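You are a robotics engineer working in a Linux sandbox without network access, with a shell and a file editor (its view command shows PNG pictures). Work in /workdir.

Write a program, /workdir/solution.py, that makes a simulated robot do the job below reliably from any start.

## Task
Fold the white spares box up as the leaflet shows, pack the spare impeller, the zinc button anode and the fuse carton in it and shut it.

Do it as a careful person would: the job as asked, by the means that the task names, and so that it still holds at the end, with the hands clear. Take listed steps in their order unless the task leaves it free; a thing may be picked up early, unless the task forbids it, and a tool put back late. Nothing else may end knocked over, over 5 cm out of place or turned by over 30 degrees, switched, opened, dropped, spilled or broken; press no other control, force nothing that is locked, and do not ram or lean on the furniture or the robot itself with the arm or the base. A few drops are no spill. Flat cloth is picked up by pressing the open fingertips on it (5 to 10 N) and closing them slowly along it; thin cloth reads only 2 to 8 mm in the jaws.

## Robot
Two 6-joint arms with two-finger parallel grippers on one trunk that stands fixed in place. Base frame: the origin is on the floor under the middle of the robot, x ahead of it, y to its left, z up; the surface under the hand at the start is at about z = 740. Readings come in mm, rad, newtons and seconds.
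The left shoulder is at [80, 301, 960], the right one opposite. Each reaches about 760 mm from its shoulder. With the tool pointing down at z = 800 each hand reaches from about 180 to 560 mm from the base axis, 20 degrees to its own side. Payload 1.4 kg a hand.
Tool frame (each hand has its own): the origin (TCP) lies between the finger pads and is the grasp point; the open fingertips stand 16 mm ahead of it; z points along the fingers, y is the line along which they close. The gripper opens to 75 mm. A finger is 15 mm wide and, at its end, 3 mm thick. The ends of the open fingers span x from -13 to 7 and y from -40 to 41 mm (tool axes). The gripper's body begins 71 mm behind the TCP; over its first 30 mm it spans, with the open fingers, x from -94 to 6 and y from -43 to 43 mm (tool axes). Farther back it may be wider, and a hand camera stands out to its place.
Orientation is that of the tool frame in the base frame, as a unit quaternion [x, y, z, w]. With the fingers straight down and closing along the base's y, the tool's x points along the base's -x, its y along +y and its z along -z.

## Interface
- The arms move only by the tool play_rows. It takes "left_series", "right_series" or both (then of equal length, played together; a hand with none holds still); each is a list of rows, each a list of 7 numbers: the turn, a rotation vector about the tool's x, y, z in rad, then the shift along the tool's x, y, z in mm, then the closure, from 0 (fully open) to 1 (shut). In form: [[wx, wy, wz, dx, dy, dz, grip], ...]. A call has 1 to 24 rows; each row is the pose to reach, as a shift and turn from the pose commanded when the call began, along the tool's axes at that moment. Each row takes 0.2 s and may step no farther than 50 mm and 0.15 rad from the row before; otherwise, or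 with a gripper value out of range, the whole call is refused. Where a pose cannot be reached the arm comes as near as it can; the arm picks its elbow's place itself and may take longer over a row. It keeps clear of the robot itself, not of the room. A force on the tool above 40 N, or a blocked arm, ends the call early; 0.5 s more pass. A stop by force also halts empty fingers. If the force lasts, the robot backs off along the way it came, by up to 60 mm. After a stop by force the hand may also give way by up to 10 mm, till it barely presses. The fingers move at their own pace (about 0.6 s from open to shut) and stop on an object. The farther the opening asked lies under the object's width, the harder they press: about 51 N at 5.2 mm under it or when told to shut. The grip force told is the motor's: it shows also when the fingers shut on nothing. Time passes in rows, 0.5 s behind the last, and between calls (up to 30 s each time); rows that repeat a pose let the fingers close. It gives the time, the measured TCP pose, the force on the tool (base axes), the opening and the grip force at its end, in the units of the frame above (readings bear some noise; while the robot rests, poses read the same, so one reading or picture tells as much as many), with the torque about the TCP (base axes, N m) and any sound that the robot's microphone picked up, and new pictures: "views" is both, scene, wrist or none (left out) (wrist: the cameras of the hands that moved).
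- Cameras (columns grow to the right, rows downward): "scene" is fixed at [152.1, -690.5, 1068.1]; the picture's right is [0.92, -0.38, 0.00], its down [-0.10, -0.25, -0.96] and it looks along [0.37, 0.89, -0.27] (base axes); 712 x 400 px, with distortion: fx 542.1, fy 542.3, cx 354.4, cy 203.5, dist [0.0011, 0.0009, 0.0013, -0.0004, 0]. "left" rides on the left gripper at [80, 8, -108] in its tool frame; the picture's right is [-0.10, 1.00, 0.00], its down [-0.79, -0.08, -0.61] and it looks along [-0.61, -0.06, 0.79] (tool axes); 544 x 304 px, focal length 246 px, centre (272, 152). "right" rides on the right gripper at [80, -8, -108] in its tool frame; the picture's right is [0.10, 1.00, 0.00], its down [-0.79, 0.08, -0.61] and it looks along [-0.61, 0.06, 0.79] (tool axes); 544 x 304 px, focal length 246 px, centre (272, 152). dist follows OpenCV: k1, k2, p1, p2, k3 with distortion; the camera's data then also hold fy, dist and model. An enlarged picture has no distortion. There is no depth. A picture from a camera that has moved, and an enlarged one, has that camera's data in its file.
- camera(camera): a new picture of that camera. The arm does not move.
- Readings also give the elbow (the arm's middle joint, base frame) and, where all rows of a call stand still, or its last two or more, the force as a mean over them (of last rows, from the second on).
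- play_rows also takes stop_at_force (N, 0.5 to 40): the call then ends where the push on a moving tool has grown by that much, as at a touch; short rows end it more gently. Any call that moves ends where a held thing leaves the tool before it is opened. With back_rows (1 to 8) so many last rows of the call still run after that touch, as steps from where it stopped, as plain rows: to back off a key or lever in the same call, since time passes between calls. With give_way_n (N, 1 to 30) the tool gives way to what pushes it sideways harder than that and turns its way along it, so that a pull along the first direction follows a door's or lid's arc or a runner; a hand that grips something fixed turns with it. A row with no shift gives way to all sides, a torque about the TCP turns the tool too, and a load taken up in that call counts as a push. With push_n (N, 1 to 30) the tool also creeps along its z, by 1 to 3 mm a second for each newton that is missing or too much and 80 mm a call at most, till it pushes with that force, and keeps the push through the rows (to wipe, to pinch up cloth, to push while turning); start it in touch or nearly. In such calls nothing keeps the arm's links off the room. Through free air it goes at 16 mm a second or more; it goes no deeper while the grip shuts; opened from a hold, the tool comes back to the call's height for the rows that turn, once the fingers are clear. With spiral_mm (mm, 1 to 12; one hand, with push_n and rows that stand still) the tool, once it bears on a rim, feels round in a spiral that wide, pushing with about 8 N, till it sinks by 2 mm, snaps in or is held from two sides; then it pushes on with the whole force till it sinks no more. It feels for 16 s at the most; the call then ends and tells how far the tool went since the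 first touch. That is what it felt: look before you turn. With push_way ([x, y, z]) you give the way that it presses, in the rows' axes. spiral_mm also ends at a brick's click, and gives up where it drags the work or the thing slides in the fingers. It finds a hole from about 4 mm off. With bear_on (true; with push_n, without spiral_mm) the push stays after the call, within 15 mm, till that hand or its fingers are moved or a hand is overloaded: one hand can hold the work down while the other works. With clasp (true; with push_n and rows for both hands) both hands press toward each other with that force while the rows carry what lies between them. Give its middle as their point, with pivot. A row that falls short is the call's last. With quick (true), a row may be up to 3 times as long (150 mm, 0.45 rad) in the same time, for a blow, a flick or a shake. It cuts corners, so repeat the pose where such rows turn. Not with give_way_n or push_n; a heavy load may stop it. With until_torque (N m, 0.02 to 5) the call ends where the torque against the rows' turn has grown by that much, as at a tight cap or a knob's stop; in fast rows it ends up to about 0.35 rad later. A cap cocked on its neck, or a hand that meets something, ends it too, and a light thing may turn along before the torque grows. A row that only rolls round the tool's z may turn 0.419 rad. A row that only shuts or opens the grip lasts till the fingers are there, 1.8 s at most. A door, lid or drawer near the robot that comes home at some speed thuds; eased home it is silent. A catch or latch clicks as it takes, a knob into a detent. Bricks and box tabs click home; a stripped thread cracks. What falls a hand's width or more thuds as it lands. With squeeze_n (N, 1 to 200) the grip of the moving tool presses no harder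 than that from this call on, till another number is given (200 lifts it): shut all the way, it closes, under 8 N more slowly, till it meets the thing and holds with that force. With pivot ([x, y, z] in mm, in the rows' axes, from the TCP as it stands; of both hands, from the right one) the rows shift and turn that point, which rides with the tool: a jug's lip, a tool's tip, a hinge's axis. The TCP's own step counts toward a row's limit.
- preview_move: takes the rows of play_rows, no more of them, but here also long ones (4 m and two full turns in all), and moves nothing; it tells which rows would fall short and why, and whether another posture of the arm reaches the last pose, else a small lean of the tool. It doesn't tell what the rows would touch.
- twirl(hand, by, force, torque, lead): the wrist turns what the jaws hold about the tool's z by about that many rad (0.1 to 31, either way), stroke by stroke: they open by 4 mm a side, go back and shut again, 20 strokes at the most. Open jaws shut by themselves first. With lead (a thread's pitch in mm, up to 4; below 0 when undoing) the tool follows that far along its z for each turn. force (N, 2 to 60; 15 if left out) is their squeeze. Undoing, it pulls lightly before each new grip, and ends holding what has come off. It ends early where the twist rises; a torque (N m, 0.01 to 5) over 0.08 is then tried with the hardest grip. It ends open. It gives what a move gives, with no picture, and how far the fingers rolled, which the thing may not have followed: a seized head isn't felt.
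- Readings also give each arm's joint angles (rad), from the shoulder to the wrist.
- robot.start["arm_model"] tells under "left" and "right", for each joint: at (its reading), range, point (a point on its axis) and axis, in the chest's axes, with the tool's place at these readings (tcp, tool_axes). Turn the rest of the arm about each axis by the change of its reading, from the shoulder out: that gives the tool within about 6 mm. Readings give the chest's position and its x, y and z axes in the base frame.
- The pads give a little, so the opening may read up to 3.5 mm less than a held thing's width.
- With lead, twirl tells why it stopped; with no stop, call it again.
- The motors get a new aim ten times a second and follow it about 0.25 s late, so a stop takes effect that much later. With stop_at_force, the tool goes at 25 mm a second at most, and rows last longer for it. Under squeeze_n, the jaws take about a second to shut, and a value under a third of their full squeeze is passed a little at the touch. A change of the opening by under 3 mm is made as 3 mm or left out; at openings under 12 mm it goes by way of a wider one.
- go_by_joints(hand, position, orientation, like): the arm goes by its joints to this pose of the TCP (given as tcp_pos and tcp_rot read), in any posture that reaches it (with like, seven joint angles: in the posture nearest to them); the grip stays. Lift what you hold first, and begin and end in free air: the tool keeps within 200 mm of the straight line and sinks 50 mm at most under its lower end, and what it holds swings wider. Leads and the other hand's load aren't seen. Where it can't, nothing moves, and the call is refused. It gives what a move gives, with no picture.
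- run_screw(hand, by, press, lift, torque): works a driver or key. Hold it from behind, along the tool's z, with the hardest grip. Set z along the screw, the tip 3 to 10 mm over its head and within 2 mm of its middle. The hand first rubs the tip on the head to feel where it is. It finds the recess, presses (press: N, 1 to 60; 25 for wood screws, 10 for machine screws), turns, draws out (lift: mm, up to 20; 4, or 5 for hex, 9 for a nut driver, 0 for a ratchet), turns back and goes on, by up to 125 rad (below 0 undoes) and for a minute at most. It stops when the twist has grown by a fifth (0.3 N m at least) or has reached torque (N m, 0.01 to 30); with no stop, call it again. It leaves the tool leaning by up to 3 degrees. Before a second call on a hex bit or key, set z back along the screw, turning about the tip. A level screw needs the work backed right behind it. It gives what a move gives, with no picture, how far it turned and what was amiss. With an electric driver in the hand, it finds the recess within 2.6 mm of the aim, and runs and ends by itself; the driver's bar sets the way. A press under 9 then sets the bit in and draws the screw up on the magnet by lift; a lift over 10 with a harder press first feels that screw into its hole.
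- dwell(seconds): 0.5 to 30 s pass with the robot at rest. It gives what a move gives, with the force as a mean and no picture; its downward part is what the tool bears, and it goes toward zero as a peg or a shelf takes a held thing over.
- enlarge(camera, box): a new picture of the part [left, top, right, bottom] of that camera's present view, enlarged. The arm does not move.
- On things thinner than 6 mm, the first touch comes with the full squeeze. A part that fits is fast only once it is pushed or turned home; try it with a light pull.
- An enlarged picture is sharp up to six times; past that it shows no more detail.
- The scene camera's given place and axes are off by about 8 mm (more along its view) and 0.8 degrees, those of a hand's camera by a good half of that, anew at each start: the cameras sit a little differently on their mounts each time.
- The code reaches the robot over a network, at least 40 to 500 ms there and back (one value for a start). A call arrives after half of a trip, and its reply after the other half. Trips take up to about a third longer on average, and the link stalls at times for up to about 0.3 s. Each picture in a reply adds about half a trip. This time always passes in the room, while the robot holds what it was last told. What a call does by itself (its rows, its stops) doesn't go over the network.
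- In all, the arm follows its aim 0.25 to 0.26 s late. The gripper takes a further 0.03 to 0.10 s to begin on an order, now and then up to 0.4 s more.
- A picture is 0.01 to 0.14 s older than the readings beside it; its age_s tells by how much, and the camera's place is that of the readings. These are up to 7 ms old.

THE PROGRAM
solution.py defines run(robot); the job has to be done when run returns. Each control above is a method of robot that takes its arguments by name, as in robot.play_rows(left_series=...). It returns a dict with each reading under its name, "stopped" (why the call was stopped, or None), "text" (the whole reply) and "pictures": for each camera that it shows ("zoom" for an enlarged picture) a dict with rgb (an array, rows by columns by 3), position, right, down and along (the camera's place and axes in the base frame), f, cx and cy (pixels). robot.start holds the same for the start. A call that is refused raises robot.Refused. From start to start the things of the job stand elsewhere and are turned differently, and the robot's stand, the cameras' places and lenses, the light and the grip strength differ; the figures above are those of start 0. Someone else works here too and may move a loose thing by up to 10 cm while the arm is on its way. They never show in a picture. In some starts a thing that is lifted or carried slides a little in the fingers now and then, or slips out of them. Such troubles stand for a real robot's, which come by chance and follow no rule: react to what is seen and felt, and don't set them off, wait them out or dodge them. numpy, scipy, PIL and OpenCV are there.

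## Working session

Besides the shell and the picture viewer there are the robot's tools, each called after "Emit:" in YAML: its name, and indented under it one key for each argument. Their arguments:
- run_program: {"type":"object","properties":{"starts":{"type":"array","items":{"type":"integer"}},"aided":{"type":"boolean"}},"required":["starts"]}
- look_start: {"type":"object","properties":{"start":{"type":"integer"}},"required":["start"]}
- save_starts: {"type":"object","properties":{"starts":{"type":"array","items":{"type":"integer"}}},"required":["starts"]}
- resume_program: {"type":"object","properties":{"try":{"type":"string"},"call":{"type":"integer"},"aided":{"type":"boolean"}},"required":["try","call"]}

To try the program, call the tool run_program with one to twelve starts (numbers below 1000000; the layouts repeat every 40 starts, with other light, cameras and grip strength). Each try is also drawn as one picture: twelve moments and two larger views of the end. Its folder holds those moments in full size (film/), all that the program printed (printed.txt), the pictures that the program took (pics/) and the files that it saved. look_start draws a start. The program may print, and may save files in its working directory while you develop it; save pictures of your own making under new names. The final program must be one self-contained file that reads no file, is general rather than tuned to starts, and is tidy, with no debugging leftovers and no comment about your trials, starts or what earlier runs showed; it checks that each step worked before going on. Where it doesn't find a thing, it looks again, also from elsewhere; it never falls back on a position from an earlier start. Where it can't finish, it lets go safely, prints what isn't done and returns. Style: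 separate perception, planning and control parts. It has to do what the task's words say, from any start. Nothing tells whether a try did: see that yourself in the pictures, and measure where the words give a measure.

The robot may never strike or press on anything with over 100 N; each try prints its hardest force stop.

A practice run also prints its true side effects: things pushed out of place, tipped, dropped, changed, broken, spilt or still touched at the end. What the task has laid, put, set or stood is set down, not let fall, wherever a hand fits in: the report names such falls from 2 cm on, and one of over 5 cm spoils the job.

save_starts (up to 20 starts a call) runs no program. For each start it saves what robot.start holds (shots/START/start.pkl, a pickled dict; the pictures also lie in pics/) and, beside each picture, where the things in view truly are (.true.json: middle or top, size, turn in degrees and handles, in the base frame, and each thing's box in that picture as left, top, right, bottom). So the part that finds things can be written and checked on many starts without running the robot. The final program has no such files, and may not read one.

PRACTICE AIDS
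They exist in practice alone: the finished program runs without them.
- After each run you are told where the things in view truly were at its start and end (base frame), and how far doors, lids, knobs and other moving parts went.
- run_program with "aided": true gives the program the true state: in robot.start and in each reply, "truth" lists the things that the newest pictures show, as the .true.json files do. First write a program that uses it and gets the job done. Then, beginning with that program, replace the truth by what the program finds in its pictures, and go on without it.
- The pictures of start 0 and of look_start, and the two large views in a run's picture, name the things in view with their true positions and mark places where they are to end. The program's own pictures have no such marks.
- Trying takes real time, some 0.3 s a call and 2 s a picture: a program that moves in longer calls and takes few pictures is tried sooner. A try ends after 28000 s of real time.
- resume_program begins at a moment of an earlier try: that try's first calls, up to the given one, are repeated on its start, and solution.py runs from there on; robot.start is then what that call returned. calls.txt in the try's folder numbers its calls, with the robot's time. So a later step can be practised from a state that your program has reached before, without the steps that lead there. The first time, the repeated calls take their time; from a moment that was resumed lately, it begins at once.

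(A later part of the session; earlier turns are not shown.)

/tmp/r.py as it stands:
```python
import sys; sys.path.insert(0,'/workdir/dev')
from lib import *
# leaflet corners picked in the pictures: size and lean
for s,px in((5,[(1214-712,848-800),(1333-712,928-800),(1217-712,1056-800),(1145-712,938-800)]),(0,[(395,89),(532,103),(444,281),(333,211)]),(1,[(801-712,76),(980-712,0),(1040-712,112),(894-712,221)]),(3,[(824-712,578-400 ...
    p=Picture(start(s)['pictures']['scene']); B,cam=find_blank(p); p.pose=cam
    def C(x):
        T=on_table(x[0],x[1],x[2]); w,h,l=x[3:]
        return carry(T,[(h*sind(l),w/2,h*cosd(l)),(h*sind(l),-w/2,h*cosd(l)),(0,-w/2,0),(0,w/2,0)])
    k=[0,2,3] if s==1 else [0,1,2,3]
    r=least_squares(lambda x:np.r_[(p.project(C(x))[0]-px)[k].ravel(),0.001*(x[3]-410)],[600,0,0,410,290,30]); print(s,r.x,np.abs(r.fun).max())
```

```bash
cd /workdir; cat src/e_planb.py
```

```text
# ----- The strokes of each step ----------------------------------------------

SHUT, OPEN = 1.0, 0.0
NO_PUSH = np.zeros(3)
KEEP = 0.6  # the part of its deepest fold that a crease keeps once it has been held
HOLD_TIME = 14.0
ONE_PLY, DOUBLE_WALL = (1.0, 9.0), (5.5, 15.0)  # what the jaws read on them


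def closure(width):
    return float(np.clip(1 - width / OPENING, 0, 1))


class Aim:
    """What a hand is to do: its true pose, the force its tip exerts, and its closure."""

    def __init__(self, T, push=NO_PUSH, grip=None):
        self.T, self.push, self.grip = T, np.asarray(push, float), grip


def as_aim(aim):
    return aim if isinstance(aim, Aim) else Aim(aim)


# ways: {hand: aims}; step: mm a row; free: a way through free air; reads: what the jaws must read afterwards;
# hold: seconds to wait then; insist: push on sideways till the hands have got there.
Stroke = collections.namedtuple("Stroke", "ways step free squeeze reads hold insist", defaults=(30.0, False, None, None, 0.0, False))


class Script:
    """The strokes of one step for a hand, and the angles at which they should leave the creases."""

    def __init__(self, hand, result=()):
        self.hand, self.result, self.strokes = hand, dict(result), []

    def reach(self, T, grip, by=25.0):
        self.strokes.append(Stroke({self.hand: [Aim(backed(T, by), grip=grip)]}, free=True))
        if by:
            self.move([T], 15)

    def move(self, aims, step=30.0, helper=None, **options):
        ways = {hand: list(map(as_aim, way)) for hand, way in ((self.hand, aims), (opposite(self.hand), helper)) if way}
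        self.strokes.append(Stroke(ways, step, **options))

    def pinch(self, T, squeeze, before=()):
        self.move([*before, Aim(T, grip=closure(13)), T, Aim(T, grip=SHUT), T, T, T], 12, squeeze=squeeze, reads=ONE_PLY)

    def poses(self):
        """Every (hand, pose, opening) that the script names."""
        grips = dict.fromkeys(HANDS, SHUT)
        for stroke in self.strokes:
            for hand, aims in stroke.ways.items():
                for aim in aims:
                    grips[hand] = grips[hand] if aim.grip is None else aim.grip
                    yield hand, aim.T, OPENING * (1 - grips[hand])


def hold_floor(box, hand, v, lean, force):
    """Shut fingertips press the card down, so far from the middle toward the hand's own end."""
    own = 1 if hand == box.front_hand else -1
    T = placed(box.tilt(own * box.v, 0, lean * own), (6, 0, 16), box.spot(0, own * v, CARD))
    script = Script(hand)
    script.reach(shifted(T, 8 * Z), SHUT)
    script.move([T, Aim(T, -force * Z)], 5)
    return script


def raise_side(box, sign, force=4.0):
    """Lift the flat front ear by the friction of a pad on its edge, take hold of it and swing the side up."""
    side, ear = "side" + ends(sign), "front ear" + ends(sign)
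    out, v, width, top = sign * box.place[:3, 0], box.v, 40.0, 140.0
    inward = -20 if sign == box.far else 20
    first = box.tilt(-box.u, inward, 8)
    pad = (6 * np.sign(-first[2, 0]), width / 2 * np.sign(first[:, 1] @ v), 16)

    def at_edge(r, angle, lean):
        hinge = carry(box.place, (sign * 124, -EAR_HINGE, 0))
        return placed(box.tilt(-box.u, inward, lean), pad, hinge + r * (cosd(angle) * v + sind(angle) * Z))

    def held(angle, bend, torque=0.0):
        prefer = unit(-Z + np.tan(np.radians(np.interp(angle, [0, 90], [20, 12]))) * out - 0.3 * v)
        normal = box.panel(ear, **{side: angle, ear: max(bend, -13)})[:3, 2]
        z = unit(prefer - normal * (prefer @ normal))
        point = carry(box.panel(ear, **{side: angle, ear: bend}), (sign * 128, -119, CARD / 2))
        arm = point - carry(box.place, (sign * HALF_X, 0, CARD / 2))
        arm -= v * (arm @ v)
        return Aim(placed(axes(z, box.far * np.cross(normal, z)), (0, 0, 6), point), torque * np.cross(sign * v, arm) / (arm @ arm))

    script, start = Script(box.front_hand, {side: 77.0, ear: 0.0}), at_edge(EAR + 9, 0, 8)
    script.reach(shifted(start, 10 * Z), closure(width))
    script.move([shifted(start, 3 * Z), Aim(start, -2 * Z), Aim(at_edge(EAR, 0, 8), -2 * Z - v),
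                 Aim(at_edge(EAR - 2, 0, 8), -2 * Z - force * v)], 5)
    script.move([Aim(at_edge(EAR - 3, k, 8 - k / 2), -force * (cosd(k) * v + sind(k) * Z)
                     + min(0.05 * k, 1) * (cosd(k) * Z - sind(k) * v)) for k in range(4, 33, 4)], 4)
    script.move([at_edge(EAR, 32, -8), at_edge(EAR + 14, 28, 0), at_edge(EAR + 14, 10, 25)], 8)
    script.move([shifted(at_edge(r, 0, 30), 1.5 * Z) for r in (EAR + 12, EAR - 5)]
                + [at_edge(r, k, 30) for r, k in ((52, 5), (50, 15), (47, 28), (43, 45), (40, 60))], 5)
    script.pinch(held(0, 60).T, 20)
    script.move([held(k, 60, min(260, 13 * k)) for k in range(10, 81, 10)], 8, reads=ONE_PLY)
    script.move([held(85, k, 130) for k in (45, 30, 15, 0, -5)], 8)
    script.move([held(k, np.interp(k, [110, 155], [-3, -25]), 180) for k in np.linspace(95, top, 5)], 8, reads=ONE_PLY, hold=HOLD_TIME)
    T = held(87, 0).T
    script.move([held(k, np.interp(k, [110, 155], [0, -25])) for k in (128, 115, 100)] + [T, Aim(T, grip=closure(26)), T, backed(T, 45)], 12)
    return script


def press_side(box, sign, top=153.0):
    """Bend a raised side far inward with a fingertip, so that it stays upright when let go."""
    side, out, rot = "side" + ends(sign), sign * box.place[:3, 0], box.tilt(box.v, 0, 25)

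    def pressing(angle, torque=0.0, radius=42.0):
        beyond = (WALL if angle < 90 else radius) * cosd(angle) + 4.5 * sind(angle)
        point = box.spot(0, 40, CARD / 2 + radius * sind(angle) - CARD / 2 * cosd(angle)) + (HALF_X + beyond) * out
        inward = cosd(max(angle, 90)) * Z - sind(max(angle, 90)) * out
        return Aim(placed(rot, (6, 0, 16), point), torque / radius * unit(inward - 0.2 * Z * (angle > 115)))

    script, begin = Script(box.front_hand, {side: 88.0, "front ear" + ends(sign): -12.0, "back ear" + ends(sign): -12.0}), box.angles[side]
    script.reach(shifted(pressing(begin).T, 14 * out), SHUT)
    script.move([pressing(k, np.interp(k, [begin, 130, 136, 148], [0, 190, 220, 380])) for k in np.linspace(begin, top, 11)], 8, hold=HOLD_TIME)
    script.move([pressing(k) for k in np.linspace(top - 8, 85, 5)] + [shifted(pressing(85).T, 10 * out + k * Z) for k in (0, 30)], 10)
    return script


def fold_ear(box, end, sign, width=34.0, top=146.0):
    """Take an ear of a standing side from above and roll it in."""
    side, ear, along = "side" + ends(sign), f"{end} ear{ends(sign)}", -1 if end == "front" else 1

    def held(angle):
        P = box.panel(ear, **{side: 89, ear: max(angle, 0 if sign == box.far else 25)})
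        point = carry(box.panel(ear, **{side: 89, ear: angle}), (sign * 140, along * (EAR_HINGE + 43), CARD / 2))
        return placed(axes(-sign * P[:3, 0], P[:3, 1] * along * sign * box.far) @ turn(Y, -10 * (sign == box.far)), (0, 0, 6), point)

    script, begin, rest = Script(box.front_hand if end == "front" else box.lid_hand, {ear: KEEP * top}), box.angles[ear], KEEP * top
    script.reach(backed(held(begin), 35), closure(width))
    script.pinch(held(max(begin, 30)), 25, [held(begin)])
    script.move([held(k) for k in np.linspace(max(begin, 30), top, 12)[1:]], 10, reads=ONE_PLY, hold=HOLD_TIME)
    T = held(rest)
    script.move([held(k) for k in np.linspace(top, rest, 6)[1:]] + [Aim(T, grip=closure(20)), T, backed(T, 40)], 10)
    return script


def on_arc(box, end, radius, angle, lean, width=40.0, outer=True):
    """The pose with the outer or inner fingertip on an arc about the front (1) or back (-1) wall's crease."""
    rot = box.tilt(-box.u, 0, lean * end)
    tip = (0, (width / 2 if outer else -width / 2 - 3) * np.sign(rot[:, 1] @ box.v) * end, 16)
    return placed(rot, tip, box.spot(0, end * (HALF_Y + radius * cosd(angle)), radius * sind(angle)))


def raise_front(box, force=7.0):
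    """Lift the flat front end by the friction of a pad on its edge, and crease the front wall."""
    length, v = WALL + WALL_TOP + INNER, box.v

    def lifted(k):
        T = on_arc(box, 1, length - np.interp(k, [0, 24, 40], [3, 5, 6]), k, np.interp(k, [0, 12, 24, 40], [8, 3, 3, 12]))
        return Aim(T, min(force, 270 / (length * sind(k))) * (0.15 * Z - v))

    script, start = Script(box.front_hand, {"front": 38.0}), on_arc(box, 1, length + 9, 0, 8)
    script.reach(shifted(start, 10 * Z), closure(40))
    script.move([shifted(start, 3 * Z), Aim(start, -2 * Z), Aim(on_arc(box, 1, length, 0, 8), -2 * Z - v),
                 Aim(on_arc(box, 1, length - 2, 0, 8), -2 * Z - force * v)], 5)
    script.move([lifted(k) for k in np.arange(3, 40, 3)], 5)
    script.move([Aim(on_arc(box, 1, *k), -2 * v) for k in ((100, 45, 18), (95, 55, 20), (92, 65, 20), (92, 75, 20), (92, 86, 20))], 6)
    script.move([on_arc(box, 1, 95, k, 20) for k in (75, 60, 45)] + [shifted(on_arc(box, 1, 95, 42, 20), 50 * Z)], 10)
    return script


def astride(box, inner, outer, z, lean=0.0, down=0.0, inward=0.0):
    """The fingers astride the front wall, with their pads at these places along v."""
    rot = box.tilt(-box.u, 0, lean)
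    tip = (0, (inner - outer) / 2 * np.sign(rot[:, 1] @ box.v), 16)
    return Aim(placed(rot, tip, box.spot(0, inner, z)), -down * Z - inward * box.v, closure(outer - inner))


def roll_over(box):
    """One finger stands the front wall up and rolls the wall top and the inner wall over, into the box."""
    script = Script(box.front_hand, {"front": 89.0, "top": 96.0, "inner": 62.0})
    begin = box.angles["front"]
    rise = [on_arc(box, 1, r, k, 25, 60, False) for r, k in ((150, begin + 4), (130, begin - 11), (100, begin - 5), (100, 55), (102, 75))]
    script.reach(rise[0], closure(60))
    script.move(rise[1:] + [astride(box, 72, 132, 102, 25, 0, 2)], 10, squeeze=40)
    for part in (((55, 115, 97, 20, 2, 2.5), (42, 102, 86, 15, 4, 2), (34, 94, 73, 10, 5.5, 1), (31, 88, 63, 5, 6)),
                 ((31, 86, 55, 5, 7), (31, 84, 48, 5, 8), (33, 82, 40, 5, 8), (37, 80, 32, 5, 6)),
                 ((40, 79, 22, 3, 4), (42, 79, 10, 0, 1), (50, 79, 10))):
        script.move([astride(box, *k) for k in part for _ in range(2)], 5)
    return script


def straddle_wall(box):
    script = Script(box.front_hand)
    script.reach(astride(box, 40, 86, 10).T, closure(46), 65)
    return script


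def squeeze_wall(box, hard):
    """Squeeze the double wall so that the inner wall's tabs come over their slots."""
    script, T = Script(box.front_hand, {"front": 90.0, "top": 80.0, "inner": 99.0}), astride(box, 66, 78, 9).T
    if hard:
        script.move([Aim(T, grip=SHUT)] * 6, squeeze=200, reads=DOUBLE_WALL, hold=8)
    else:
        script.move([Aim(T, -1.5 * Z, closure(9))] * 4, hold=4)
    script.move([Aim(T, grip=closure(18))] * 4)
    return script


def push_inner_wall(box):
    """One finger pushes the inner wall's foot outward and down."""
    script = Script(box.front_hand, {"front": 90.0, "top": 80.0, "inner": 99.0})
    script.move([astride(box, 60, 92, 12)] + [astride(box, 68, 100, 12, inward=-f) for f in (5, 11, 16, 16, 16)], 5)
    script.move([astride(box, 68, 100, 6, inward=-15)] * 3 + [astride(box, 68, 100, 6), astride(box, 62, 82, 9)], 5)
    return script


def press_wall_top(box):
    script = Script(box.front_hand, {"front": 90.0, "top": 90.0, "inner": 89.0})
    T = placed(box.tilt(box.v), TIP, box.spot(0, 70, 57))
    script.reach(shifted(T, 10 * Z), SHUT)
    script.move([Aim(T, -f * Z) for f in (3, 8, 14, 20, 26) for _ in range(2)], 5, hold=3)
    script.move([T, shifted(T, 40 * Z)], 10)
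    return script


def front_grip(box, tipped=0.0):
    """The pose that has the front wall between the pads, with the tray tipped forward by so much."""
    T = placed(box.tilt(-box.u), TIP, box.spot(0, 73.2, 22))
    return about(box.spot(0, 78, 0), turn(np.cross(Z, box.v), tipped)) @ T


def hold_front(box):
    script, T = Script(box.front_hand), front_grip(box)
    script.reach(T, closure(32), 55)
    script.move([Aim(T, grip=SHUT), T, T, T, Aim(T, -8 * Z)], squeeze=200, reads=DOUBLE_WALL)
    return script


def raise_lid(box):
    """Tip the tray so that a finger gets under the lid's end, take hold of it and crease the back wall."""
    def held(back, lid):
        P = box.panel("lid", back=back, lid=lid)
        return placed(axes(-P[:3, 1], -box.u), TIP, carry(P, (0, HALF_Y + WALL + LID - 18, CARD / 2)))

    def under(radius, angle):
        return on_arc(box, -1, radius, angle, 45, 70)

    script = Script(box.lid_hand, {"back": 39.0, "lid": 5.0})
    script.reach(under(285, 3), closure(70))
    script.move([], 5, [Aim(front_grip(box, k), -4 * Z) for k in (3, 6)])
    script.move([under(260, 2.5), under(222, 3)], 10)
    script.move([], 5, [Aim(front_grip(box, k), -8 * Z) for k in (3, -1)])
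    script.move([under(*k) for k in ((220, 10), (216, 20), (210, 30), (205, 38), (178, 39))], 12)
    script.pinch(held(33, 12), 200)
    script.move([held(k, np.interp(k, [33, 60], [12, 0])) for k in np.linspace(40, 94, 9)], 12, reads=ONE_PLY, hold=HOLD_TIME)
    T = held(41, 20)
    script.move([held(*k) for k in ((80, 8), (70, 22), (58, 38), (50, 52), (48, 52), (44, 35))]
                + [T, Aim(T, grip=closure(30)), T, backed(T, 85)], 20)
    return script


def fold_wing(box, sign, top=152.0):
    wing, rest = "wing" + ends(sign), 0.59 * top
    slant, least = (5, 0) if sign == box.far else (15, 22)

    def held(angle):
        P = box.panel(wing, **{wing: max(angle, least)})
        rot = axes(-cosd(slant) * P[:3, 1] - sind(slant) * sign * P[:3, 0], -sign * P[:3, 0])
        return placed(rot, (0, 0, 6), carry(box.panel(wing, **{wing: angle}), (sign * (WING_HINGE + 36), 241, CARD / 2)))

    script, begin = Script(box.lid_hand, {wing: rest}), box.angles[wing]
    script.reach(backed(held(begin), 25), closure(34), 15)
    script.pinch(held(max(begin, least)), 200, [held(begin)])
    script.move([held(k) for k in np.linspace(max(begin, least), top, 13)[1:]], 10, reads=ONE_PLY, hold=HOLD_TIME)
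    T = held(rest)
    script.move([held(k) for k in np.linspace(top, rest, 6)[1:]] + [Aim(T, grip=closure(22)), T, backed(T, 45)], 10)
    return script


def fold_flap(box, top=125.0, slant=22.0):
    """Roll the flap over; the lid is lowered meanwhile to keep the wrist within its range."""
    back, lid, begin, rest = box.angles["back"], box.angles["lid"], box.angles["flap"], 0.59 * top

    def held(angle, rise=None):
        rise = np.interp(angle, [0, 40, 80, 100, 115, 130], [1, 0.96, 0.8, 0.64, 0.5, 0.4]) if rise is None else rise
        P = box.panel("flap", back=back * rise, lid=lid * rise, flap=angle)
        rot = axes(-cosd(slant) * P[:3, 1] + sind(slant) * box.u, -box.u)
        return placed(rot, (0, 0, 6), carry(P, (0, HALF_Y + WALL + LID + 26, CARD / 2)))

    script, T = Script(box.lid_hand, {"flap": rest, "back": 24.0, "lid": 15.0}), held(begin, 1)
    script.reach(backed(T, 25), closure(34), 15)
    script.pinch(T, 200, [T])
    script.move([held(k) for k in np.linspace(begin, top, 13)[1:]], 10, reads=ONE_PLY, hold=HOLD_TIME)
    T = held(rest, 0.9)
    script.move([held(k) for k in np.linspace(top, rest, 6)[1:-1]] + [T, Aim(T, grip=closure(26)), T, backed(T, 45)], 10)
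    return script


def on_lid(box, back, lid, s=98.0, force=0.0, off=0.0, ahead=0.0):
    """Shut fingertips on the outside of the lid, so far from its crease."""
    P, rot = box.panel("lid", back=back, lid=lid), box.tilt(-box.u, 0, -np.interp(lid + back, [110, 170], [48, 36]))
    tip = (0, 3 * np.sign(rot[:, 1] @ box.v) * cosd(min(lid + back, 180) / 2), 16)
    return Aim(placed(rot, tip, carry(P, (0, HALF_Y + WALL + s, -off))), force * P[:3, 2] + ahead * box.v, SHUT)


def from_front(box, point, lean=32.0):
    """The pose with the back of the shut fingertips at this point, from the front."""
    rot = box.tilt(-box.u, 0, lean)
    return placed(rot, (0, -3 * np.sign(rot[:, 1] @ box.v), 16), point)


def on_flap(box, lid, flap, r, force=0.0, off=0.0):
    """Shut fingertips on the outside of the flap, so far from its crease."""
    P = box.panel("flap", back=90, lid=lid, flap=flap)
    return Aim(from_front(box, carry(P, (0, HALF_Y + WALL + LID + r, -off))), force * P[:3, 2], SHUT)


def stop_in_front(box):
    """Fingertips on the table before the front wall keep the box from sliding."""
    script, T = Script(box.front_hand), from_front(box, box.spot(0, 81, 4), 40)
    script.reach(shifted(T, 10 * box.v + 8 * Z), SHUT)
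    script.move([shifted(T, 2 * Z), Aim(T, -6 * Z)], 4)
    return script


def bring_lid_over(box):
    back, lid = box.angles["back"], box.angles["lid"]
    script, upright = Script(box.lid_hand, {"back": 90.0, "lid": 62.0}), max(lid + 4, 20)
    script.reach(on_lid(box, back, lid, 126, off=14).T, SHUT)
    script.move([on_lid(box, back + s * (90 - back), lid + s * (upright - lid), 125, 1.5 * s) for s in np.linspace(0.1, 1, 5)], 10)
    script.move([on_lid(box, 90, upright + s * (62 - upright), 125 - 30 * s, 2 + 0.6 * s, ahead=-0.5) for s in np.linspace(0.2, 1, 5)], 6)
    return script


def tuck_flap(box):
    """One hand bends the flap in, while the other lowers the lid till the flap is behind the inner wall."""
    script, flap = Script(box.front_hand, {"back": 90.0, "lid": 79.0, "flap": 95.0}), box.angles["flap"]
    T = from_front(box, box.spot(0, 81, 4), 40)
    script.move([T, shifted(T, 25 * box.v + 15 * Z), shifted(on_flap(box, 62, flap, 32, off=12).T, 15 * box.v), on_flap(box, 62, flap, 32, off=8)], 10)
    for lid, flap, r, force in ((62, 88, 32, 1.5), (63, 102, 32, 2.5), (67, 116, 32, 3.5), (73, 115, 31, 3.5), (79, 109, 26, 4)):
        script.move([on_flap(box, lid, flap, r, force)] * 2, 4, [on_lid(box, 90, lid, force=2.8, ahead=0.4 * force)])
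    T = on_flap(box, 79, 100, 22).T
    script.move([T, backed(T, 15), shifted(backed(T, 50), 15 * box.v)], 6, [on_lid(box, 90, 80, force=3.5, ahead=1)])
    return script
```

```bash
cd /workdir; cat src/f_control.py dev/h.py dev/r.py
```

```text
# =============================================================================
# Control
# =============================================================================

DRAG = np.radians([0.2, 0.45, 0.35, 0.3, 0.3, 0.3])  # how far friction leaves each joint behind
FIRM = 30.0  # N, as the motors read it


class Arms:
    """Moves the hands to true poses, and keeps track of what the motors were told."""

    def __init__(self, robot):
        self.robot, self.reply = robot, robot.start
        self.model = {h: ArmModel(h, robot.start) for h in HANDS}
        self.told = {h: self.joints(h) for h in HANDS}
        self.wanted = {h: self.joints(h) for h in HANDS}
        self.push = {h: NO_PUSH for h in HANDS}
        self.grip = {h: closure(self.width(h)) for h in HANDS}
        self.trim = {h: np.zeros(6) for h in HANDS}
        self.lead = {h: np.zeros(6) for h in HANDS}
        self.scene_pose, self.clicks, self.adrift = None, 0, set()

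    def joints(self, hand):
        return joints_read(hand, self.reply)

    def width(self, hand):
        return self.reply[hand + "_grip_width"]

    def at(self, hand):
        """The true pose of the tool."""
        return self.model[hand].tool(self.joints(hand))

    def goal(self, hand):
        """The true pose that the tool is to have."""
        return self.model[hand].tool(self.wanted[hand])

    def hands(self):
        return {hand: (self.at(hand), self.width(hand)) for hand in HANDS}

    def felt(self, hand):
        """The force that the fingertip exerts, from how far the soft joints have given way."""
        give = self.told[hand] - self.trim[hand] - self.joints(hand)
        spring = tip_jacobian(hand, self.joints(hand)).T / STIFFNESS[:, None]
        return np.linalg.lstsq(spring / DRAG[:, None], give / DRAG, rcond=None)[0]

    def orders(self, hand, rows):
        """Rows of [joints, push, closure, motor angles, lead], allowing for the joints' give and friction."""
        lead, before = self.lead[hand], self.wanted[hand]
        out = [(before, self.push[hand], self.grip[hand], self.told[hand], lead)]
        for q, push, grip in rows:
            lead, before = np.clip(lead + 4 * (q - before), -DRAG, DRAG), q
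            give = tip_jacobian(hand, q).T @ push / STIFFNESS if push.any() else 0.0
            out.append((q, push, grip, np.clip(q + self.trim[hand] + lead + give, JOINT_LOW + 0.004, JOINT_HIGH - 0.004), lead))
        return out

    def in_steps(self, series):
        """The orders for the hands, with rows put in wherever a step would be too long."""
        length = max(map(len, series.values()))
        orders = {h: self.orders(h, rows + rows[-1:] * (length - len(rows))) for h, rows in series.items()}
        out = {h: [] for h in orders}
        for i in range(length):
            for count in range(1, 200):
                parts = {h: [[a + (b - a) * k / count for a, b in zip(*rows[i:i + 2])] for k in range(count + 1)]
                         for h, rows in orders.items()}
                poses = [[forward(h, row[3]) for row in part] for h, part in parts.items()]
                if all(d < 40 and a < 7 for way in poses for d, a in map(gap, way, way[1:])):
                    break
            for hand, part in parts.items():
                out[hand] += [(*row[:2], orders[hand][i + 1][2], *row[3:]) for row in part[1:]]
        return out

    def send(self, orders, options):
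        """Play the rows of one call; returns how many of them were played."""
        arguments = {}
        for hand, rows in orders.items():
            back = inverse(forward(hand, self.told[hand]))
            steps = [(back @ forward(hand, row[3]), row[2]) for row in rows]
            arguments[hand + "_series"] = [[*map(float, spin_of(D[:3, :3])), *map(float, D[:3, 3]), float(grip)] for D, grip in steps]
        self.reply = self.robot.play_rows(**arguments, **options)
        text = self.reply["text"]
        self.clicks += sum(line.count("click") for line in text.split("\n") if line.startswith("heard"))
        short = {hand: (float(far), np.degrees(float(angle))) for hand, far, angle in
                 re.findall(r"(\w+) hand out of reach.*?short by ([\d.]+) mm and ([\d.]+) rad", text)}
        done = min([len(rows), *map(int, re.findall(r"(?:stopped in |\()row (\d+)", text))])
        for hand, rows in orders.items():
            told = ([self.told[hand]] + [row[3] for row in rows])[max(done - 1, 0)]
            self.wanted[hand], self.push[hand], self.grip[hand], self.told[hand], self.lead[hand] = rows[max(done - 1, 0)]
            if hand in short:
                step = np.array(gap(forward(hand, told), forward(hand, self.told[hand])))
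                missing = min(1.0, np.dot(short[hand], (1, 4)) / (step @ (1, 4) + 1e-6)) * (self.told[hand] - told)
                self.told[hand], self.wanted[hand] = self.told[hand] - missing, self.wanted[hand] - missing
                self.adrift.add(hand)
        if any(far > 8 or angle > 4 for far, angle in short.values()) and not self.reply["stopped"]:
            raise Hitch(f"the {' and '.join(short)} arm cannot get there")
        return done

    def take_up(self, hand):
        """Go on from where the hand has truly got to."""
        self.told[hand] = self.wanted[hand] = self.joints(hand)
        self.push[hand], self.lead[hand] = NO_PUSH, np.zeros(6)
        self.adrift.add(hand)

    def anchor(self, hand):
        """Name the pose of a hand in free air afresh, after the robot has changed it by itself."""
        T = forward(hand, self.told[hand])
        try:
            self.reply = self.robot.go_by_joints(hand=hand, position=T[:3, 3].tolist(), like=list(self.reply[hand + "_joint angles"]),
                                                 orientation=Rotation.from_matrix(T[:3, :3]).as_quat().tolist())
            self.adrift.discard(hand)
        except self.robot.Refused:
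            pass

    def play(self, series, **options):
        """Play {hand: [(joints, push, closure)]}."""
        orders = self.in_steps(series)
        length = len(next(iter(orders.values())))
        size = -(-length // -(-length // 24))
        done = self.send({h: rows[:size] for h, rows in orders.items()}, options)
        left = {h: [row[:3] for row in rows] for h, rows in orders.items()}
        if stopped := self.reply["stopped"]:
            for hand in HANDS:
                left.setdefault(hand, [(self.wanted[hand], self.push[hand], self.grip[hand])] * length)
                self.take_up(hand)
            if "left the tool" not in stopped:
                raise Hitch(stopped)
            done = min(done, length - 1)
        if done < length:
            self.play({h: rows[done:] for h, rows in left.items()}, **options)

    def line(self, hand, aims, step):
        """Rows along straight lines through the aims (plain poses mean no push)."""
        here, push, grip, rows = self.goal(hand), self.push[hand], self.grip[hand], []
        for aim in map(as_aim, aims):
            grip = grip if aim.grip is None else aim.grip
            distance, angle = gap(here, aim.T)
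            change = np.linalg.norm(aim.push - push)
            count = int(max(1, np.ceil(distance / step + change / 3), np.ceil(angle / min(6.0, 2 + step / 2) + change / 3)))
            for s in np.arange(1, count + 1) / count:
                rows.append((self.model[hand].joints_for(blend(here, aim.T, s))[0], push + s * (aim.push - push), grip))
            here, push = aim.T, aim.push
        return rows

    def move(self, ways, step=30.0, **options):
        self.play({h: self.line(h, w, step) for h, w in ways.items()}, **options)

    def swing(self, hand, route, grip, still=3):
        """Go through a list of joint angles, straight in the joints, and come to rest."""
        self.play({hand: [(q, NO_PUSH, grip) for q in route + route[-1:] * still]})
        if hand in self.adrift:
            self.anchor(hand)

    def ease(self, hand):
        """Lessen a lasting push, if it reads near the force at which the robot stops."""
        over = np.linalg.norm(self.reply[hand + "_wrist_force"]) - FIRM
        if over > 1 and self.push[hand].any():
            self.play({hand: [(self.wanted[hand], self.push[hand] * max(0.5, 1 - over / FIRM), self.grip[hand])] * 2})

    def wait(self, seconds):
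        self.reply = self.robot.dwell(seconds=seconds)

    def settle(self, *hands, within=1.0, tries=3):
        """Trim the orders until the tools in free air truly are where they should be."""
        for _ in range(tries):
            off = [h for h in hands if gap(self.at(h), self.goal(h))[0] > within]
            if not off:
                return
            for hand in off:
                self.trim[hand] = np.clip(self.trim[hand] + 0.9 * (self.wanted[hand] - self.joints(hand)), -0.03, 0.03)
            self.play({h: [(self.wanted[h], self.push[h], self.grip[h])] * 2 for h in off})

    def catch_up(self, hands):
        """Push harder sideways while friction holds the hands back."""
        for _ in range(4):
            lags = {hand: (self.goal(hand) - self.at(hand))[:3, 3] * (1, 1, 0) for hand in hands}
            if max(map(np.linalg.norm, lags.values())) < 2.5:
                return
            self.move({hand: [Aim(self.goal(hand), self.push[hand] + np.clip(0.2 * lag, -2, 2))] * 3 for hand, lag in lags.items()})

    def picture(self, camera):
        """A new picture, with the robot itself masked."""
        picture = Picture(self.robot.camera(camera=camera)["pictures"][camera], camera)
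        if camera != "scene":
            picture.joints = solve_arm(camera, picture.pose @ inverse(self.model[camera].mount))[0]
        self.situate(picture)
        picture.hidden = picture.covered(robot_hulls(self.hands(), camera), 4)
        return picture

    def situate(self, picture):
        """Give a picture the true pose of its camera, as well as that is known now."""
        if picture.camera == "scene":
            picture.pose = picture.pose if self.scene_pose is None else self.scene_pose
        else:
            model = self.model[picture.camera]
            picture.pose = model.tool(picture.joints) @ model.camera_mount()




# ---------------- development harness ----------------
import pickle, os, sys, time, types, traceback, gzip
np.set_printoptions(precision=1, suppress=True, linewidth=220)
TRIES = 2; RESUME = None; UNTIL = None; TRUST = False
_LOG = open('log.txt', 'w')
def log(*a): print(*a, file=_LOG, flush=True)
_m = types.ModuleType('sol'); sys.modules['sol'] = _m
def _export():
    for k, v in list(globals().items()):
        if isinstance(v, type) and not v.__module__.startswith(('scipy', 'numpy')): v.__module__ = 'sol'; setattr(_m, k, v)
CENTRES={'':('floor',(0,0)),'right back ear':('back ear+',(123,102.6)),'left back ear':('back ear-',(-123,102.6)),'right lid wing':('wing+',(112.3,204.6)),'left lid wing':('wing-',(-112.3,204.6)),'back wall':('back',(0,103.2)),'right side':('side+',(123.1,0)),'left side':('side-',(-123.1,0)),'lid':('lid',(0,201.3)),'inner wall':('inner',(0,-162.5)),'wall top':('top',(0,-133.1)),'front wall':('front',(0,-103.2)),'lid flap':('flap',(0,294.7)),'right front ear':('front ear+',(123,-102.5)),'left front ear':('front ear-',(-123,-102.5))}
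ITEMS={'spare impeller':'impeller','zinc button anode':'anode','fuse carton':'carton'}
def short(k): return k.replace(' ear','E').replace('front','f').replace('back','b').replace('side','s').replace('wing','w').replace('inner','in')
class Truth:
    def __init__(s): s.B=None; s.ang=dict.fromkeys(CREASES,0.0); s.W=np.eye(4); s.items={}; s.fresh=set(); s.tilt=0
    def update(s,L):
        T={t['name'].replace('white spares box','').strip():t for t in L}
        for k,n in ITEMS.items():
            if k in T: s.items[n]=(T[k]['centre'],T[k].get('yaw',0),T[k].get('tilt',0))
        if '' in T:
            s.tilt=T[''].get('tilt',0)
            s.B=on_table(*T['']['centre'][:2],T['']['yaw'])
        fresh={CENTRES[k][0] for k,t in T.items() if 'now' in t and k in CENTRES}
        for k,t in T.items():
            if 'now' in t and k in CENTRES: s.ang[CENTRES[k][0]]=t['now']
        s.fresh|=fresh
        seen=[(CENTRES[k],t['centre']) for k,t in T.items() if k in CENTRES]
        if len(seen)>2 and s.B is not None:
            free=[n for n in('back','lid','side+','side-','front','top') if n not in fresh]
            x0=np.r_[s.B[:2,3],yaw_of(s.B),[s.ang[n] for n in free]]
            def f(x):
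                P=panel_poses(on_table(*x[:3]),{**s.ang,**dict(zip(free,x[3:]))})
                return np.r_[np.concatenate([carry(P[n],[*c,1.5])-q for (n,c),q in seen]),0.05*(x-x0)]
            s.B=on_table(*least_squares(f,x0).x[:3])
class Counted:
    def __init__(s,robot,calls=0): s.inner=robot; s.calls=calls; s.start=robot.start; s.Refused=robot.Refused; s.truth=Truth()
    def __getattr__(s,n):
        f=getattr(s.inner,n)
        def g(**k):
            s.calls+=1; r=f(**k)
            if n=='camera' and r.get('truth'): s.truth.update(r['truth'])
            for l in r.get('text','').split('\n'):
                if l and not re.match(r' *(clock|left_|right_|chest|left joints|right joints|stops so far)',l) and n not in('camera','enlarge'): log('   TEXT',s.calls,l.replace('hand out of reach, approached as far as the arm can','OOR').replace('the arm would meet','meets').replace('(the readings are from after the stop); the commanded pose is now the measured one','')[:170])
            return r
        return g
def pl(T): return f"({T[0,3]:.0f},{T[1,3]:.0f},{yaw_of(T):.1f})"
def angs(a,keys=None): return ' '.join(f"{short(k)}={v:.0f}" for k,v in a.items() if (abs(v)>2.5 if keys is None else k in keys))
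def wrap_method(cls,name):
    def deco(f):
        old=getattr(cls,name); setattr(cls,name,lambda self,*a,**k:f(old,self,*a,**k)); return f
    return deco
LOOKS=[]
_locate_box=locate_box
def locate_box(pictures,place,angles,before):
    st=_locate_box(pictures,place,angles,before); LOOKS.append((list(pictures),place,dict(angles),dict(before),st)); return st
def slim(p):
    q=copy.copy(p); q.classes=None; return q
@wrap_method(Worker,'look')
def _look(old,j,hands,subject=(),doubt=1.0):
    r=j.arms.robot; t=r.truth; t.fresh=set(); LOOKS.clear(); t0=time.process_time()
    try: old(j,hands,subject,doubt)
    finally:
        if LOOKS:
            pics,place,angles,bef,fit=LOOKS[-1]; st=fit.shape; s=f"  look {r.calls} {hands[0][0]}{len(pics)} {pl(st.place)} mis {fit.misfit():.2f} d{Doubt(st,subject,pics).left().max():.1f} {angs(st.angles,subject)} [{time.process_time()-t0:.0f}s]"
            if t.B is not None:
                D=inverse(t.W@t.B)@st.place; s+=f" err({D[0,3]:.1f},{D[1,3]:.1f},{yaw_of(D):.1f}) "+' '.join(f"{short(k)}:{st.angles[k]:.0f}/{t.ang[k]:.0f}" for k in CREASES if k in t.fresh and(abs(st.angles[k]-t.ang[k])>3.5 or k in subject))+(f' tilt{t.tilt}' if t.tilt else '')
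            log(s)
            with gzip.open(f'look{r.calls:04d}.pkl.gz','wb',compresslevel=1) as f: pickle.dump(dict(pics=[slim(p) for p in pics],pal=j.palettes,place=place,angles=angles,before=bef,state=(st.place,st.angles),B=None if t.B is None else t.W@t.B,ang=dict(t.ang),fresh=set(t.fresh)),f)
    if TRUST and t.B is not None: j.set_place(t.W@t.B); j.angles.update({k:t.ang[k] for k in t.fresh})
@wrap_method(Worker,'travel')
def _travel(old,j,hand,q,grip=None):
    old(j,hand,q,grip)
    if j.tight<-1: log('   tight route',hand,round(j.tight),j.arms.robot.calls)
@wrap_method(Worker,'see_spares')
def _see(old,j,p):
    f=old(j,p); t=j.arms.robot.truth
    with gzip.open(f'spare{j.arms.robot.calls:04d}.pkl.gz','wb',compresslevel=1) as g: pickle.dump(dict(pic=slim(p),pal=j.palettes,place=j.place,angles=dict(j.angles),packed=set(j.packed),found=f,spares=dict(j.spares),true={n:(carry(t.W,v[0]),v[1],v[2]) for n,v in t.items.items()}),g)
    log('  spares',j.arms.robot.calls,p.camera[0],*[f"{n}{pl(j.spares[n])}"+(f" err{(j.spares[n][:3,3]-carry(t.W,t.items[n][0]))[:2]}" if n in t.items else '') for n in f]); return f
@wrap_method(Worker,'perform')
def _perform(old,j,script):
    c=j.arms.robot.calls
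    try: old(j,script)
    finally: log('  script',getattr(script,'name',''),f"{c}-{j.arms.robot.calls}",f"w{j.arms.width(script.hand):.1f}")
_sinit=Script.__init__
def _named(self,*a,**k): _sinit(self,*a,**k); self.name=sys._getframe(1).f_code.co_name
Script.__init__=_named
_print=print
def print(*a,**k):
    _print(*a,**k)
    if not k: _print('  PRINT',*a,file=_LOG,flush=True)
@wrap_method(Arms,'ease')
def _ease(old,a,h):
    f=np.array(a.reply[h+'_wrist_force']); old(a,h); log('   hold reads',f,'->',np.array(a.reply[h+'_wrist_force']),'push',a.push[h])
@wrap_method(Job,'grasp')
def _grasp(old,j,name,plan):
    tr=old(j,name,plan); log('  grasp',name,j.arms.robot.calls,tr and (tr.hand,pl(tr.take),round(np.degrees(np.arccos(-tr.take[2,2]))),'->',pl(tr.put),round(j.arms.width(tr.hand),1))); return tr
@wrap_method(Job,'calibrate')
def _cal(old,j,hand,count):
    c=j.arms.robot.calls; p=old(j,hand,count); t=j.arms.robot.truth
    if t.B is not None: t.W=j.place@inverse(t.B)
    log('  calibrate',hand,f"{c}-{j.arms.robot.calls}",pl(j.place),'true',t.B is not None and pl(t.B),'misfit',round(j.calibration.solve(1),2),'tips',j.calibration.fingertips.get(hand) is not None); return p
SENT=[]; PEEK=[]
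def peek(a,tag=''):
    r=a.robot; t=r.truth; t.fresh=set()
    for c in PEEK[0]: r.camera(camera=c)
    log('    peek',r.calls,tag,pl(t.W@t.B),' '.join(f"{short(k)}={t.ang[k]:.1f}" for k in PEEK[1] if k in t.fresh),f'tilt{t.tilt}' if t.tilt else '',*[f"{h[0]}:d{(a.at(h)-a.goal(h))[:3,3].round().astype(int)} f{a.felt(h).round().astype(int)} w{a.width(h):.1f}" for h in PEEK[2]])
@wrap_method(Arms,'move')
def _move(old,a,*x,**k):
    old(a,*x,**k)
    if PEEK: peek(a)
@wrap_method(Arms,'send')
def _send(old,a,orders,o):
    try: return old(a,orders,o)
    finally: SENT.append((a.robot.calls,{h:(a.at(h),a.goal(h),a.felt(h),a.width(h),a.push[h],np.array(a.reply[h+'_wrist_force'])) for h in HANDS},list(orders)))
def checkpoint(j,k):
    r=j.arms.robot; reply=j.arms.reply; j.arms.robot=None; j.arms.reply={k:v for k,v in reply.items() if k not in('pictures','truth')}
    try:
        with gzip.open(f'stage{k:02d}.pkl.gz','wb',compresslevel=1) as f: pickle.dump((j,r.calls,r.truth),f)
    finally: j.arms.robot=r; j.arms.reply=reply
def run(robot):
    _export(); first=0
    if RESUME:
        job,calls,truth=pickle.load(gzip.open(RESUME)); job.arms.robot=Counted(robot,calls); job.arms.robot.truth=truth; job.arms.reply=robot.start; first=int(RESUME.split('stage')[1][:2])+1
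        keep=job.angles; job.angles=dict.fromkeys(CREASES,0.0); job.sites=plan_sites(job,job.models); job.angles=keep
        log('  sites',' | '.join(f"{n} {pl(s.place)}={s.score:.0f}" for n,s in job.sites.items()))
    else: job=Job(Arms(Counted(robot)))
    r=job.arms.robot; what='start'
    try:
        for k,(what,action) in enumerate(job.stages()):
            if k<first: continue
            if UNTIL is not None and k>UNTIL: break
            log(f"STAGE {k} {what} call {r.calls} clock {job.arms.reply['clock']:.0f} {time.strftime('%H:%M:%S')}"); job.persist(action,TRIES)
            if k==0: log('  leaflet',pl(job.leaflet),'table',yaw_of(job.table.place),job.table.low,job.table.high,' | '.join(f"{n} {pl(s.place)}={s.score:.0f}" for n,s in job.sites.items()))
            checkpoint(job,k); log('  saved',k,r.calls)
        else: print('ALL DONE',r.calls); log('ALL DONE',angs(job.angles),'TRUE',angs(r.truth.ang))
        if UNTIL is None: job.withdraw()
    except Exception as e:
        print('FAILED',what,r.calls,repr(e)[:200]); log('FAILED',what,traceback.format_exc()[-900:])
    pickle.dump(SENT,open('sent.pkl','wb'))
RESUME='/workdir/runs/058_start35/stage18.pkl.gz'; TRIES=1
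PEEK[:]=[['scene'],['back','lid','flap','wing+','wing-'],HANDS]
```

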